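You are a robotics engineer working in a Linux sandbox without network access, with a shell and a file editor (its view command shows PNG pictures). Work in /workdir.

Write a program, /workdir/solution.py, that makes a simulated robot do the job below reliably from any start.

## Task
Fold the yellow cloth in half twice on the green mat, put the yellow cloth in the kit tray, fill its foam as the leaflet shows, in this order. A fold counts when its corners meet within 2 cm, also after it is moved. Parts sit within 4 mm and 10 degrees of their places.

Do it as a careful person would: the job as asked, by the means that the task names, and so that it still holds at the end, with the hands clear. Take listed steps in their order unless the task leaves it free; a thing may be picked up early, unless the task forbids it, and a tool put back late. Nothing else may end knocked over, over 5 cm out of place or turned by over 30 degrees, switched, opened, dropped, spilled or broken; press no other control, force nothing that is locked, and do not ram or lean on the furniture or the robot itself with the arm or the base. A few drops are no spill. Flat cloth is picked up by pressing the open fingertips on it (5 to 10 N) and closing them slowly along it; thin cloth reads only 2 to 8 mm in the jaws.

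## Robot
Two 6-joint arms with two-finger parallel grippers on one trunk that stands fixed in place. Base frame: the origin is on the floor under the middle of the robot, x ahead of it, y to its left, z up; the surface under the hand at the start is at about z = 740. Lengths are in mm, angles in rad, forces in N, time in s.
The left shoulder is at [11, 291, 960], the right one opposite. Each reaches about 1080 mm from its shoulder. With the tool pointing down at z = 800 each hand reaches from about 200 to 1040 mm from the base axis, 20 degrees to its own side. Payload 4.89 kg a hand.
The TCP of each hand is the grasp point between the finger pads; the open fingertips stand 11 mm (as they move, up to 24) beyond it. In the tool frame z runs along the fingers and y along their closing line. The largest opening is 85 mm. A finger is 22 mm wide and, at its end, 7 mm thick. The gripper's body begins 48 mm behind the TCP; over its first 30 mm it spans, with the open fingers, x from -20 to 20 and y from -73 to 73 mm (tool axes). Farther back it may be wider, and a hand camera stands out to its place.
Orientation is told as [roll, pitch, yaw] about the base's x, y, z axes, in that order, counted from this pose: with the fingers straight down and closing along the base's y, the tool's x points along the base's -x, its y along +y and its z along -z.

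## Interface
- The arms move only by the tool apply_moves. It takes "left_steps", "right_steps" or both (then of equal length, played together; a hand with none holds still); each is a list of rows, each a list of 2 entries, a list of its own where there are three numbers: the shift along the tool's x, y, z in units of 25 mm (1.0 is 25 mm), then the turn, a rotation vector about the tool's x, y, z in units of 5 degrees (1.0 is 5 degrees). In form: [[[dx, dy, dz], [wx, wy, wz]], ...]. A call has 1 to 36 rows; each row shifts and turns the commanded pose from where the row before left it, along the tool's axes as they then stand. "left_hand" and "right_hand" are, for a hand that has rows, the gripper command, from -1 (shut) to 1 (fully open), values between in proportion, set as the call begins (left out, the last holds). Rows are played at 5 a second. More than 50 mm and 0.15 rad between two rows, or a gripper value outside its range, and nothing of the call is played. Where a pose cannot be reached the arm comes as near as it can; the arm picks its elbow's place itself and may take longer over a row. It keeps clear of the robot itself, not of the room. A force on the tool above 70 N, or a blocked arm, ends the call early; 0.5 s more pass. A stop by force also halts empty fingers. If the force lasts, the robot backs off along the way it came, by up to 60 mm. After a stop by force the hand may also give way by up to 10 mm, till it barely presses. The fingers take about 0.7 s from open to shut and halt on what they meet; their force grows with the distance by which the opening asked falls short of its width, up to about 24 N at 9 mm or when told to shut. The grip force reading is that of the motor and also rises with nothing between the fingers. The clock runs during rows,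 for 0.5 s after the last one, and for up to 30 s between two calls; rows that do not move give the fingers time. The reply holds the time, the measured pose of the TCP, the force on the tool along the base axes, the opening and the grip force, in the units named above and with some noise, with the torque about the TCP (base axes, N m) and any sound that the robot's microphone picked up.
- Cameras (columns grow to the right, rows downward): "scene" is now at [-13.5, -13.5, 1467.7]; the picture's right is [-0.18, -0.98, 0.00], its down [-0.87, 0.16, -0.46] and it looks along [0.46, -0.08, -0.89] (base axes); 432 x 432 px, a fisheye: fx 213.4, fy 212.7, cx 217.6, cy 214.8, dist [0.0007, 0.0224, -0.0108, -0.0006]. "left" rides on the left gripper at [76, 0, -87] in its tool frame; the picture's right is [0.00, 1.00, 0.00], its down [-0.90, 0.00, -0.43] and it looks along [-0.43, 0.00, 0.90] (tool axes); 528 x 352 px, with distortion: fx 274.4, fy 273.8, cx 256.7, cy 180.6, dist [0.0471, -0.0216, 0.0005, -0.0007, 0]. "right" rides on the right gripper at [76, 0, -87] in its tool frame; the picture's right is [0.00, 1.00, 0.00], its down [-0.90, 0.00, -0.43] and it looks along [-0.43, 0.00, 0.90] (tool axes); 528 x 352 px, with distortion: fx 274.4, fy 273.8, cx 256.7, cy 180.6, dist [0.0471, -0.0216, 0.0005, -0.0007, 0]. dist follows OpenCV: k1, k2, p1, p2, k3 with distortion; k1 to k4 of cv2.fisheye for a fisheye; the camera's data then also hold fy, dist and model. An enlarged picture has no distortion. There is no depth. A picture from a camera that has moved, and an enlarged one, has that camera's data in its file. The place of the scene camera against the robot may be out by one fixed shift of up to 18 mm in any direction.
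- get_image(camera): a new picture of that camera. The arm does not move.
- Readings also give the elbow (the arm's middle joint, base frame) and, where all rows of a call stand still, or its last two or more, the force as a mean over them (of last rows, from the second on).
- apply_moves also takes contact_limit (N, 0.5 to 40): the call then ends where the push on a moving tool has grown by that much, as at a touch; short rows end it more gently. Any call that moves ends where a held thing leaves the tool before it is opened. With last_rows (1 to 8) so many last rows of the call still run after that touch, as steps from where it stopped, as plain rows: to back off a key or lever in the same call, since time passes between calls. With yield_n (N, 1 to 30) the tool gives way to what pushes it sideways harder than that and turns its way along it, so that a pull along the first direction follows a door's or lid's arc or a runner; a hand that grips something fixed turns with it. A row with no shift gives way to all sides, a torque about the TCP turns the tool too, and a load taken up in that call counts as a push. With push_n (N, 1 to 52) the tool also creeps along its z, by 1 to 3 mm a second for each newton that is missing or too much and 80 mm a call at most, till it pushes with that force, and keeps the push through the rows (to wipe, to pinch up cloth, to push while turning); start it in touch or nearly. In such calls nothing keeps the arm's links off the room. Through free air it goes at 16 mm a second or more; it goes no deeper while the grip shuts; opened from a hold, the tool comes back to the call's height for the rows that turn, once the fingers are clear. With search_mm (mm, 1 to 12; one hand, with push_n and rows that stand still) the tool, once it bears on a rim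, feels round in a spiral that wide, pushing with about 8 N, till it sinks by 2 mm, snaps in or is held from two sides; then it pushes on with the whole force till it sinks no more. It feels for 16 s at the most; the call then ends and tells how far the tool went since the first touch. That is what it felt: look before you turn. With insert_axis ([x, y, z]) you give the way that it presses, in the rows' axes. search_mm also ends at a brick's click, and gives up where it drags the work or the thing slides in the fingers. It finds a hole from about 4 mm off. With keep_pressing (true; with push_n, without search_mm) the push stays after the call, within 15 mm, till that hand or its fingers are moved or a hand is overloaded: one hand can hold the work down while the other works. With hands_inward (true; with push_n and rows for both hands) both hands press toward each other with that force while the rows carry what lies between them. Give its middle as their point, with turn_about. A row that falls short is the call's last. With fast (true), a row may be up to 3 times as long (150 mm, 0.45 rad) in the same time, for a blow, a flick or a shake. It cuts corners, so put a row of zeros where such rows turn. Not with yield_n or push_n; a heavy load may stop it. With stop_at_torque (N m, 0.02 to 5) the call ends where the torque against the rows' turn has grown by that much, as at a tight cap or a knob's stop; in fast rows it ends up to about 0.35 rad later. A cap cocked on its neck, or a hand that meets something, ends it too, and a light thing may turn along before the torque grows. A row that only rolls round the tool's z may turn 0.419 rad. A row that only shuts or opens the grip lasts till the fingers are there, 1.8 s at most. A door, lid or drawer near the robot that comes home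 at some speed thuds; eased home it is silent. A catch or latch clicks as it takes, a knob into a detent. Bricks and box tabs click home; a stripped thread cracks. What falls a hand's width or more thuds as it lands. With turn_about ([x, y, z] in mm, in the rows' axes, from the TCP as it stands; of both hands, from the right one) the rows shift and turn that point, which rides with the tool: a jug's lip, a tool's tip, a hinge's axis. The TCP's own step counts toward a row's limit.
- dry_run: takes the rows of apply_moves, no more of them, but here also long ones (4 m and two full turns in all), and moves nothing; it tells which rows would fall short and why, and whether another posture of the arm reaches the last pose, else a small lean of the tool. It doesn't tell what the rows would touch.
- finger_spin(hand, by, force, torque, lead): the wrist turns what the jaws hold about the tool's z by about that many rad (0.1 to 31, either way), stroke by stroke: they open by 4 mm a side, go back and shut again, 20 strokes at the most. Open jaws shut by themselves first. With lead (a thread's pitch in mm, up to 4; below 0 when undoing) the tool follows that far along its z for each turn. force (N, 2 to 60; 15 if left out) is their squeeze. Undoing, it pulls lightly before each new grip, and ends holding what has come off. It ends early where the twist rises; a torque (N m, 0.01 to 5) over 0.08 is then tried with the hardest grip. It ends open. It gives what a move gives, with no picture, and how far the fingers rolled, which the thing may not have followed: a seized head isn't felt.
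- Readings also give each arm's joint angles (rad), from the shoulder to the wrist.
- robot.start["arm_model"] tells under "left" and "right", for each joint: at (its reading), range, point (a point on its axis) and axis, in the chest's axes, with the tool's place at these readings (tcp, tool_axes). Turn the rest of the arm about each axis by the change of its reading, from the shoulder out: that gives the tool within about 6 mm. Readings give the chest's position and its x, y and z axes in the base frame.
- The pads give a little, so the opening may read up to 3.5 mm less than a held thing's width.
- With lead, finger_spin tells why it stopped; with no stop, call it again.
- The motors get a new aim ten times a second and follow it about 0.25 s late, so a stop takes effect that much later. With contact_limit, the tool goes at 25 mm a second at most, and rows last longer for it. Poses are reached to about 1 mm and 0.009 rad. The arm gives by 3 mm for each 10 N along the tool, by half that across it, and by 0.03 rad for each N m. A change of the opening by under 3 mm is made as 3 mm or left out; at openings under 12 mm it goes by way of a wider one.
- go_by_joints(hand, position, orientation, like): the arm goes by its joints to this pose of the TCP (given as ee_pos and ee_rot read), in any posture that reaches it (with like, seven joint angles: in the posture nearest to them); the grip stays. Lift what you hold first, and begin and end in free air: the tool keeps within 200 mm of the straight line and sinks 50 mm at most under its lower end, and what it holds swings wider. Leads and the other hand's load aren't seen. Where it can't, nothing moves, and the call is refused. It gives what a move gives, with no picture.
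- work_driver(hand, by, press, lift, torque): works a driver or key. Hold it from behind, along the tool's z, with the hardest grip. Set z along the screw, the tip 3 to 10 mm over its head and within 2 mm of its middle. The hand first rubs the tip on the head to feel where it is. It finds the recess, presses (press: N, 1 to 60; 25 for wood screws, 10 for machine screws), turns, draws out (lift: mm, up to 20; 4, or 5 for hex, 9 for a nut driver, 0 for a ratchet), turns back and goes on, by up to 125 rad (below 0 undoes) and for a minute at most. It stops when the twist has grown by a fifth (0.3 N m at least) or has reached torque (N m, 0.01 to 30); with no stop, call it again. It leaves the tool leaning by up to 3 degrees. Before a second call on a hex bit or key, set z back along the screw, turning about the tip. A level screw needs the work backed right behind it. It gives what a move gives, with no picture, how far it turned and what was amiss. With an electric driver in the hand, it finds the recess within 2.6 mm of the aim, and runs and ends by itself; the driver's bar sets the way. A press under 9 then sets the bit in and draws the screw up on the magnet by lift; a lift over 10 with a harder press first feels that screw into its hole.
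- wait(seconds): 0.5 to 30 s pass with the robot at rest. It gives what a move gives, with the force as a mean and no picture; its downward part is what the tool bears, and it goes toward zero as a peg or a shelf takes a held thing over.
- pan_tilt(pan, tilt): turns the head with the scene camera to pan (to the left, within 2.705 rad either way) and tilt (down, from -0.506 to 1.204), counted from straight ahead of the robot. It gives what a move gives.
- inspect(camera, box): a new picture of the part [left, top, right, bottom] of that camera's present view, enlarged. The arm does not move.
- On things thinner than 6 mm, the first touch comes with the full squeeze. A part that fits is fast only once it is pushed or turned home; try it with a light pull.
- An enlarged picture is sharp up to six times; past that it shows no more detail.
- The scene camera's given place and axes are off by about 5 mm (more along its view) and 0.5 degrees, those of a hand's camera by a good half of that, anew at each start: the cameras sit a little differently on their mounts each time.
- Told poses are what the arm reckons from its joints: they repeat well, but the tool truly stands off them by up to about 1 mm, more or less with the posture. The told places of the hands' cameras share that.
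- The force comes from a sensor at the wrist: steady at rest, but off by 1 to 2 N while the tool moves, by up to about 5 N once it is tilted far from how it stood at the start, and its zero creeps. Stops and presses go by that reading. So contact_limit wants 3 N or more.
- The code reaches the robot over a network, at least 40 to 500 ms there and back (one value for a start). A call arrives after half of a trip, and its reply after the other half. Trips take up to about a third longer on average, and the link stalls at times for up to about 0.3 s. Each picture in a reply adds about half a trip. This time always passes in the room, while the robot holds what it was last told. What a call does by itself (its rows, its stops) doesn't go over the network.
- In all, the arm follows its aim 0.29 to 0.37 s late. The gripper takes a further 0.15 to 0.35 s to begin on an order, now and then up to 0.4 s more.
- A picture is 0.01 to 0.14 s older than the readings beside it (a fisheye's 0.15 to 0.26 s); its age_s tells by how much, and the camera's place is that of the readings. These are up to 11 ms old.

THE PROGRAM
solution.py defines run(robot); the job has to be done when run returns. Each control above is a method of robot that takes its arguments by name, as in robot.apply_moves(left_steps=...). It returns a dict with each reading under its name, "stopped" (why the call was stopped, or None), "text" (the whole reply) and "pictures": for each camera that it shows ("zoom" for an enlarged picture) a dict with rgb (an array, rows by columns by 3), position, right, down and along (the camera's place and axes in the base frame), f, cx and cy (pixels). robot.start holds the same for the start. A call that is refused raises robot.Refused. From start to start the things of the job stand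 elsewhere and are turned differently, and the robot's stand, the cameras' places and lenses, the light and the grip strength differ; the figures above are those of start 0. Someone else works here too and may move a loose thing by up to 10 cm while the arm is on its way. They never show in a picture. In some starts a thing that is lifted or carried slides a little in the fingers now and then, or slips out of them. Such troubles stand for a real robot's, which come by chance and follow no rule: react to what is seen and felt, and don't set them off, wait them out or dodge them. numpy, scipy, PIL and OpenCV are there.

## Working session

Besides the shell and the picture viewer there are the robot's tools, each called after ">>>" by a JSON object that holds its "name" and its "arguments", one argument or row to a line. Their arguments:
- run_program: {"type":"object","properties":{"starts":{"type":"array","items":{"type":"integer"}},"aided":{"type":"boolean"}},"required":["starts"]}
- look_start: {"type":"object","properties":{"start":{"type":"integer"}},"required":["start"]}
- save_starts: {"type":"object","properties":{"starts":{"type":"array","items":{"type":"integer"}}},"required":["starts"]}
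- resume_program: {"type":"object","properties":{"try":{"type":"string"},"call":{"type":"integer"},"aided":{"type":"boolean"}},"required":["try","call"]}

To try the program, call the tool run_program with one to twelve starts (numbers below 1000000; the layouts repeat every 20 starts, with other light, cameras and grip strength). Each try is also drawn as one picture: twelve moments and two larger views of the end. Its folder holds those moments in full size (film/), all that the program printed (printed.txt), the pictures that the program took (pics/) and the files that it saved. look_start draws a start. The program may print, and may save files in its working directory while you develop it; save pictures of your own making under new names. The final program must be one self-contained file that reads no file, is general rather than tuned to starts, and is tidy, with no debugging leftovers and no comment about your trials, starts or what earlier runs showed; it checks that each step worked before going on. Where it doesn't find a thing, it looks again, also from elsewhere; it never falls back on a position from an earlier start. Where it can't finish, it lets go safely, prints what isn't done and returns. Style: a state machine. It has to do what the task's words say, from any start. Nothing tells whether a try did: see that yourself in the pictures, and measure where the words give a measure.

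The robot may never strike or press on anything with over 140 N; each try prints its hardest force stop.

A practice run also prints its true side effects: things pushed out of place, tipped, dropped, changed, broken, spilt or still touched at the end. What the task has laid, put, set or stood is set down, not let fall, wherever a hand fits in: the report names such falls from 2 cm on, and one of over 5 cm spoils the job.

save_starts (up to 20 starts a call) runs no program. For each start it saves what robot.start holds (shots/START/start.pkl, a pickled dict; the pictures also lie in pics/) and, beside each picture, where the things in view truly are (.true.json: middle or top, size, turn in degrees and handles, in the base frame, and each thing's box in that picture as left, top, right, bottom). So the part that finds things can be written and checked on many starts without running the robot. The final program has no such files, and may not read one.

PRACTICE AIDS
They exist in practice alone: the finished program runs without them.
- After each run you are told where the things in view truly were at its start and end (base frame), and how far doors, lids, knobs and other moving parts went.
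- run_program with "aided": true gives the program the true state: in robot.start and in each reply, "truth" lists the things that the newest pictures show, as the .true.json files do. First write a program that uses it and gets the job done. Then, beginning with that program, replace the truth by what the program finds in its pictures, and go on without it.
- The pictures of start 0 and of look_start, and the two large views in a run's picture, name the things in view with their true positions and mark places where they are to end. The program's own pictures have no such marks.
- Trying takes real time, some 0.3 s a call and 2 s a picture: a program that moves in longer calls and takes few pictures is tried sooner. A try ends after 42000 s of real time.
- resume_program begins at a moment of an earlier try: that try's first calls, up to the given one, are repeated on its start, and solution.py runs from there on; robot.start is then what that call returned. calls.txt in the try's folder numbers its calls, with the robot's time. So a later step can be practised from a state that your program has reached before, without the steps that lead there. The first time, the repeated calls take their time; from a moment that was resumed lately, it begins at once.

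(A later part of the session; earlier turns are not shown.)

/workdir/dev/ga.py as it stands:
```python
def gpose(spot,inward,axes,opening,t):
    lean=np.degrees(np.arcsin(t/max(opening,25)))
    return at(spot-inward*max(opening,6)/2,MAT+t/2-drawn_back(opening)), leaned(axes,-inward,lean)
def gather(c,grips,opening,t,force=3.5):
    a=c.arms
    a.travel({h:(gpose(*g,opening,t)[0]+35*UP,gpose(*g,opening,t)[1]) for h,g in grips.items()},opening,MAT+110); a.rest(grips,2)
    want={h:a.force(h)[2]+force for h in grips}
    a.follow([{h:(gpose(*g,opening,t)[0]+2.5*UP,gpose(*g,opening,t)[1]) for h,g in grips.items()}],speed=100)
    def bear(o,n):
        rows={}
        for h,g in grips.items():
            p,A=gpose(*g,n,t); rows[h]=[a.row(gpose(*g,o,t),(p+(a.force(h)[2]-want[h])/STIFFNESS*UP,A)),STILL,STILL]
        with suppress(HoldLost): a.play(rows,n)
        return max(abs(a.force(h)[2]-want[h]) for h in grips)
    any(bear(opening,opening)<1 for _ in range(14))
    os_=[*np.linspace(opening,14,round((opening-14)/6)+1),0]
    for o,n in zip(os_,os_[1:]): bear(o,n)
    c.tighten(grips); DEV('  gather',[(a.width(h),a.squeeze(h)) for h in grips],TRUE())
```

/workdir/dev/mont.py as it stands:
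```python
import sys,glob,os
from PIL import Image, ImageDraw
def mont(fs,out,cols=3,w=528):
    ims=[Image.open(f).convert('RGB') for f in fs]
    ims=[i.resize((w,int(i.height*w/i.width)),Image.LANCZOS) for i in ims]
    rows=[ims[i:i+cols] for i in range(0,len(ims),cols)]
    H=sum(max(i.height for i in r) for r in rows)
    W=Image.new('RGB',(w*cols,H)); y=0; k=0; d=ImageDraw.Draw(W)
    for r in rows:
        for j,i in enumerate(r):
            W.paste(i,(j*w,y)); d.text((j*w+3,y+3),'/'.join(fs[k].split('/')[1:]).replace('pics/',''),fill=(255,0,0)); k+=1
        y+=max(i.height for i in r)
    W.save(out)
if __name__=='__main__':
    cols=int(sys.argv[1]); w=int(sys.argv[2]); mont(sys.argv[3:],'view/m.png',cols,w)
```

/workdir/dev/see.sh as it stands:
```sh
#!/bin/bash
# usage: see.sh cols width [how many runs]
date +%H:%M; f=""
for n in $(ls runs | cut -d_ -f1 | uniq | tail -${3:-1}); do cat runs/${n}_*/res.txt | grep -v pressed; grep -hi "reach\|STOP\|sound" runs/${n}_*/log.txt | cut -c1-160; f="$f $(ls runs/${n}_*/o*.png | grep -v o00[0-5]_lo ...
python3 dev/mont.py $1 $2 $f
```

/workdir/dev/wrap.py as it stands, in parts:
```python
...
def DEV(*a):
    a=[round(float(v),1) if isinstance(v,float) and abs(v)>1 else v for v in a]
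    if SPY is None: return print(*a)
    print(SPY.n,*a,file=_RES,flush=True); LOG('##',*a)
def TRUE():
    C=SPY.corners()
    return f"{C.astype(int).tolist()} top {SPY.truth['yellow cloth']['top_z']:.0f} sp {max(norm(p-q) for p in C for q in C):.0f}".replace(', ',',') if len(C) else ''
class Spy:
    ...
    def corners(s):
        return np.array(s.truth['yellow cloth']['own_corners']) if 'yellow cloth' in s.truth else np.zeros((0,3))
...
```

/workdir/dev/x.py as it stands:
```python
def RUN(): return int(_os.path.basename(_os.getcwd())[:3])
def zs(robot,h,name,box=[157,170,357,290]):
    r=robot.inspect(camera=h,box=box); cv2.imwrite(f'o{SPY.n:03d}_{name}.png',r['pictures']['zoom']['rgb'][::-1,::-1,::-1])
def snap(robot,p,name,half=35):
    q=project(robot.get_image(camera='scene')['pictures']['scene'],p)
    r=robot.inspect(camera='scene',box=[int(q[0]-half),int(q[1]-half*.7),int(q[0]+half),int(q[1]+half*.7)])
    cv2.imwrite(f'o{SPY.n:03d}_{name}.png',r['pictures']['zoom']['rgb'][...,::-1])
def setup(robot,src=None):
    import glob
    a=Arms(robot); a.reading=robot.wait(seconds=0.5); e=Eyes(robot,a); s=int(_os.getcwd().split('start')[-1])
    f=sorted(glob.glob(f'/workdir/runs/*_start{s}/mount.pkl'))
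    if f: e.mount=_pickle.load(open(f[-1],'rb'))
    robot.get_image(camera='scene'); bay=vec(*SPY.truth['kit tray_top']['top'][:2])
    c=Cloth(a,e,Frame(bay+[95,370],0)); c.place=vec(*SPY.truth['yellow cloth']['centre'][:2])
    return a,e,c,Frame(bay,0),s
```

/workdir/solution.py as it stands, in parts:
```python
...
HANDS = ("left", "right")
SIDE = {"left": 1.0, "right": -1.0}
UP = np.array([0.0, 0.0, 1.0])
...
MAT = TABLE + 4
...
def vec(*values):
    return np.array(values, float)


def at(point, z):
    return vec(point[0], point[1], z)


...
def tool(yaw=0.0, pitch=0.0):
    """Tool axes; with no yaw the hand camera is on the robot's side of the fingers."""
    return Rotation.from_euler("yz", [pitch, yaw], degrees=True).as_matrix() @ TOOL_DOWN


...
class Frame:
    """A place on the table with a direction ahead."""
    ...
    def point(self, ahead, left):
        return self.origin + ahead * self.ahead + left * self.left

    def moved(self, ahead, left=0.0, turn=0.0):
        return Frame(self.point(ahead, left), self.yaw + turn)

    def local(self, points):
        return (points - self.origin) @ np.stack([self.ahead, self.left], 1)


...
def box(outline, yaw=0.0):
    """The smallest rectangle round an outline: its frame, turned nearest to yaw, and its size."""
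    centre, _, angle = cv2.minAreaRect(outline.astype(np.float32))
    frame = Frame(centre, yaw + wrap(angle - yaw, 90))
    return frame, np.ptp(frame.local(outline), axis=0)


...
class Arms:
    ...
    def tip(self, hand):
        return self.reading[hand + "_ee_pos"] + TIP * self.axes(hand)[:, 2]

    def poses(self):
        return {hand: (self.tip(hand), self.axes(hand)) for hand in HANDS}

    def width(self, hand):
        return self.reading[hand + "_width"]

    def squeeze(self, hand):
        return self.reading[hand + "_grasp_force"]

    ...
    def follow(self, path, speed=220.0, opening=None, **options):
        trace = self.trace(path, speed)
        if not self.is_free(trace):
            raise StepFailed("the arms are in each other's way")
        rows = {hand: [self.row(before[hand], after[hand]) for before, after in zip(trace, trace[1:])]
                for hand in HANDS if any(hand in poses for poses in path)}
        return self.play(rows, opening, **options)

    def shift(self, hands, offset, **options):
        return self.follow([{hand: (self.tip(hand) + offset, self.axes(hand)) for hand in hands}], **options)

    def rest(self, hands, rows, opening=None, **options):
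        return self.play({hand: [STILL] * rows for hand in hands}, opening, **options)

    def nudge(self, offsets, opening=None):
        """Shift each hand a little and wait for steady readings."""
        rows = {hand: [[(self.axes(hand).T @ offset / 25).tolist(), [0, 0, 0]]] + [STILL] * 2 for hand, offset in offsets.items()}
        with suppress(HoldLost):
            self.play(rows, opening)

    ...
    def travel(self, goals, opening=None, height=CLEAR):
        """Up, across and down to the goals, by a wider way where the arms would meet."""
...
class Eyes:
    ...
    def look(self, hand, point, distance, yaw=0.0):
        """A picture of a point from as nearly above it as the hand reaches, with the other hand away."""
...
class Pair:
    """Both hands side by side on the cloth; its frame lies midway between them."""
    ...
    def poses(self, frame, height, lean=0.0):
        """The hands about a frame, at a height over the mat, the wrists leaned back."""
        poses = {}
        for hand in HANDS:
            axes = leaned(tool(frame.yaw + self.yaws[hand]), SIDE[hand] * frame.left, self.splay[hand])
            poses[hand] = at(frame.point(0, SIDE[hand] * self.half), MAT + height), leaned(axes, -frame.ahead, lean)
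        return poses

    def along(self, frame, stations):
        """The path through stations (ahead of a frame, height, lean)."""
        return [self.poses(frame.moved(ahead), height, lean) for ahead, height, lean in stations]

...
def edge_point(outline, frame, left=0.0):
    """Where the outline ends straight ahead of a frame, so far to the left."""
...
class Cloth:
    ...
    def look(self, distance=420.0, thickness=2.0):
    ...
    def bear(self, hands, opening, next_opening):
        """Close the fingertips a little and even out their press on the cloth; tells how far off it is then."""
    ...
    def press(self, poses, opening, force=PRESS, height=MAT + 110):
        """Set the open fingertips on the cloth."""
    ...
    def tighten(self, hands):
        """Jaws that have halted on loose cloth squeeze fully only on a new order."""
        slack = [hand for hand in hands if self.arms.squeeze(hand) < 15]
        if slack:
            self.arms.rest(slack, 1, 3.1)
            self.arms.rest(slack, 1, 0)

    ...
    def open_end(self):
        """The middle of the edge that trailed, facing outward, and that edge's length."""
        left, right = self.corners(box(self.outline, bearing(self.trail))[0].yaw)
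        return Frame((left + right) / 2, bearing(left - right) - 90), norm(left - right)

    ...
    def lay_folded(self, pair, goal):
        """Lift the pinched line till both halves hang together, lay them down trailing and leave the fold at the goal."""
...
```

View /workdir/view/m.png

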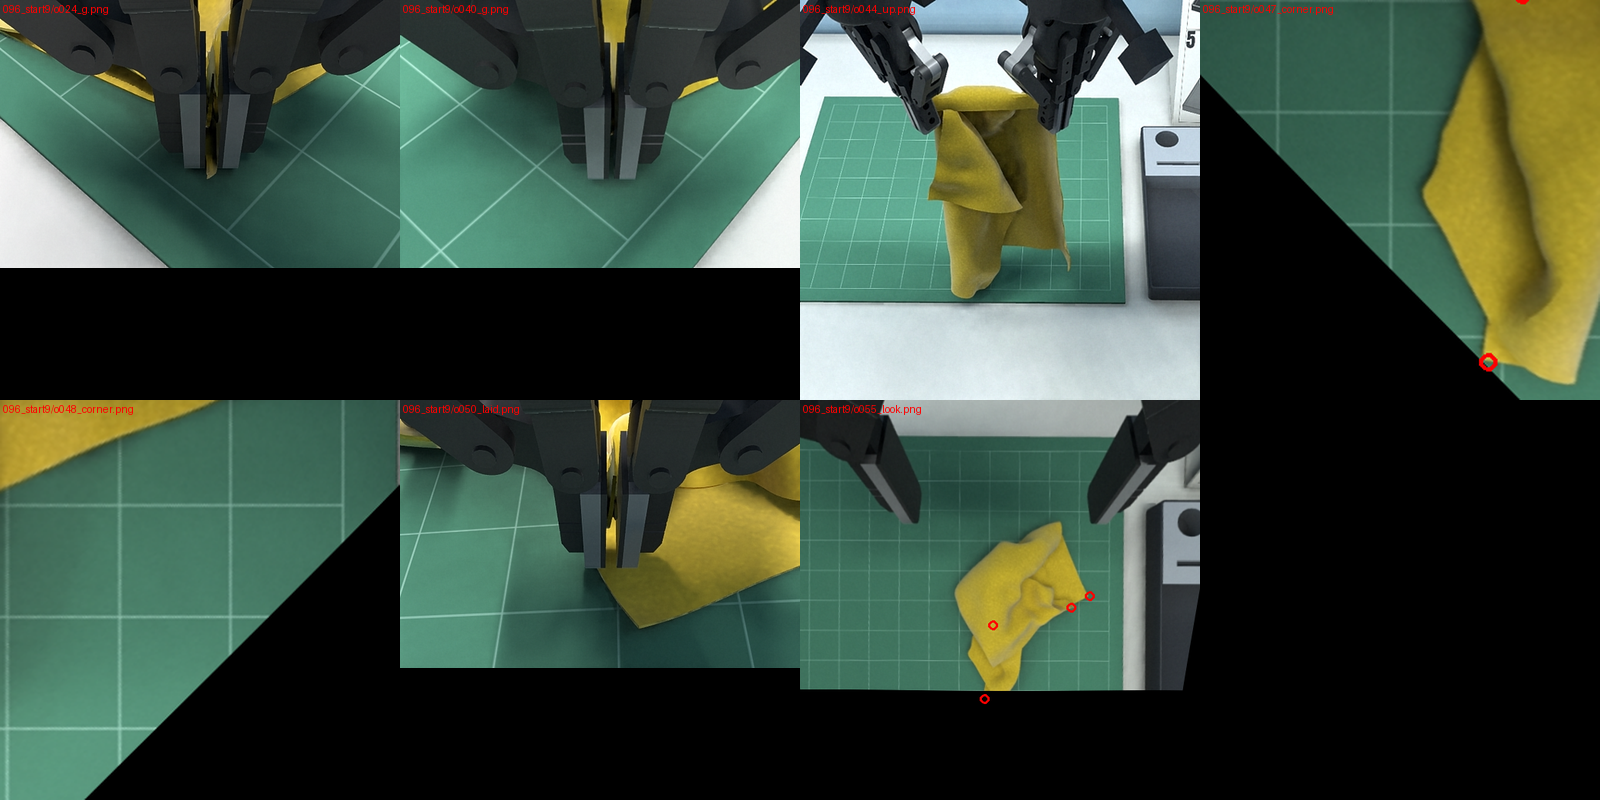

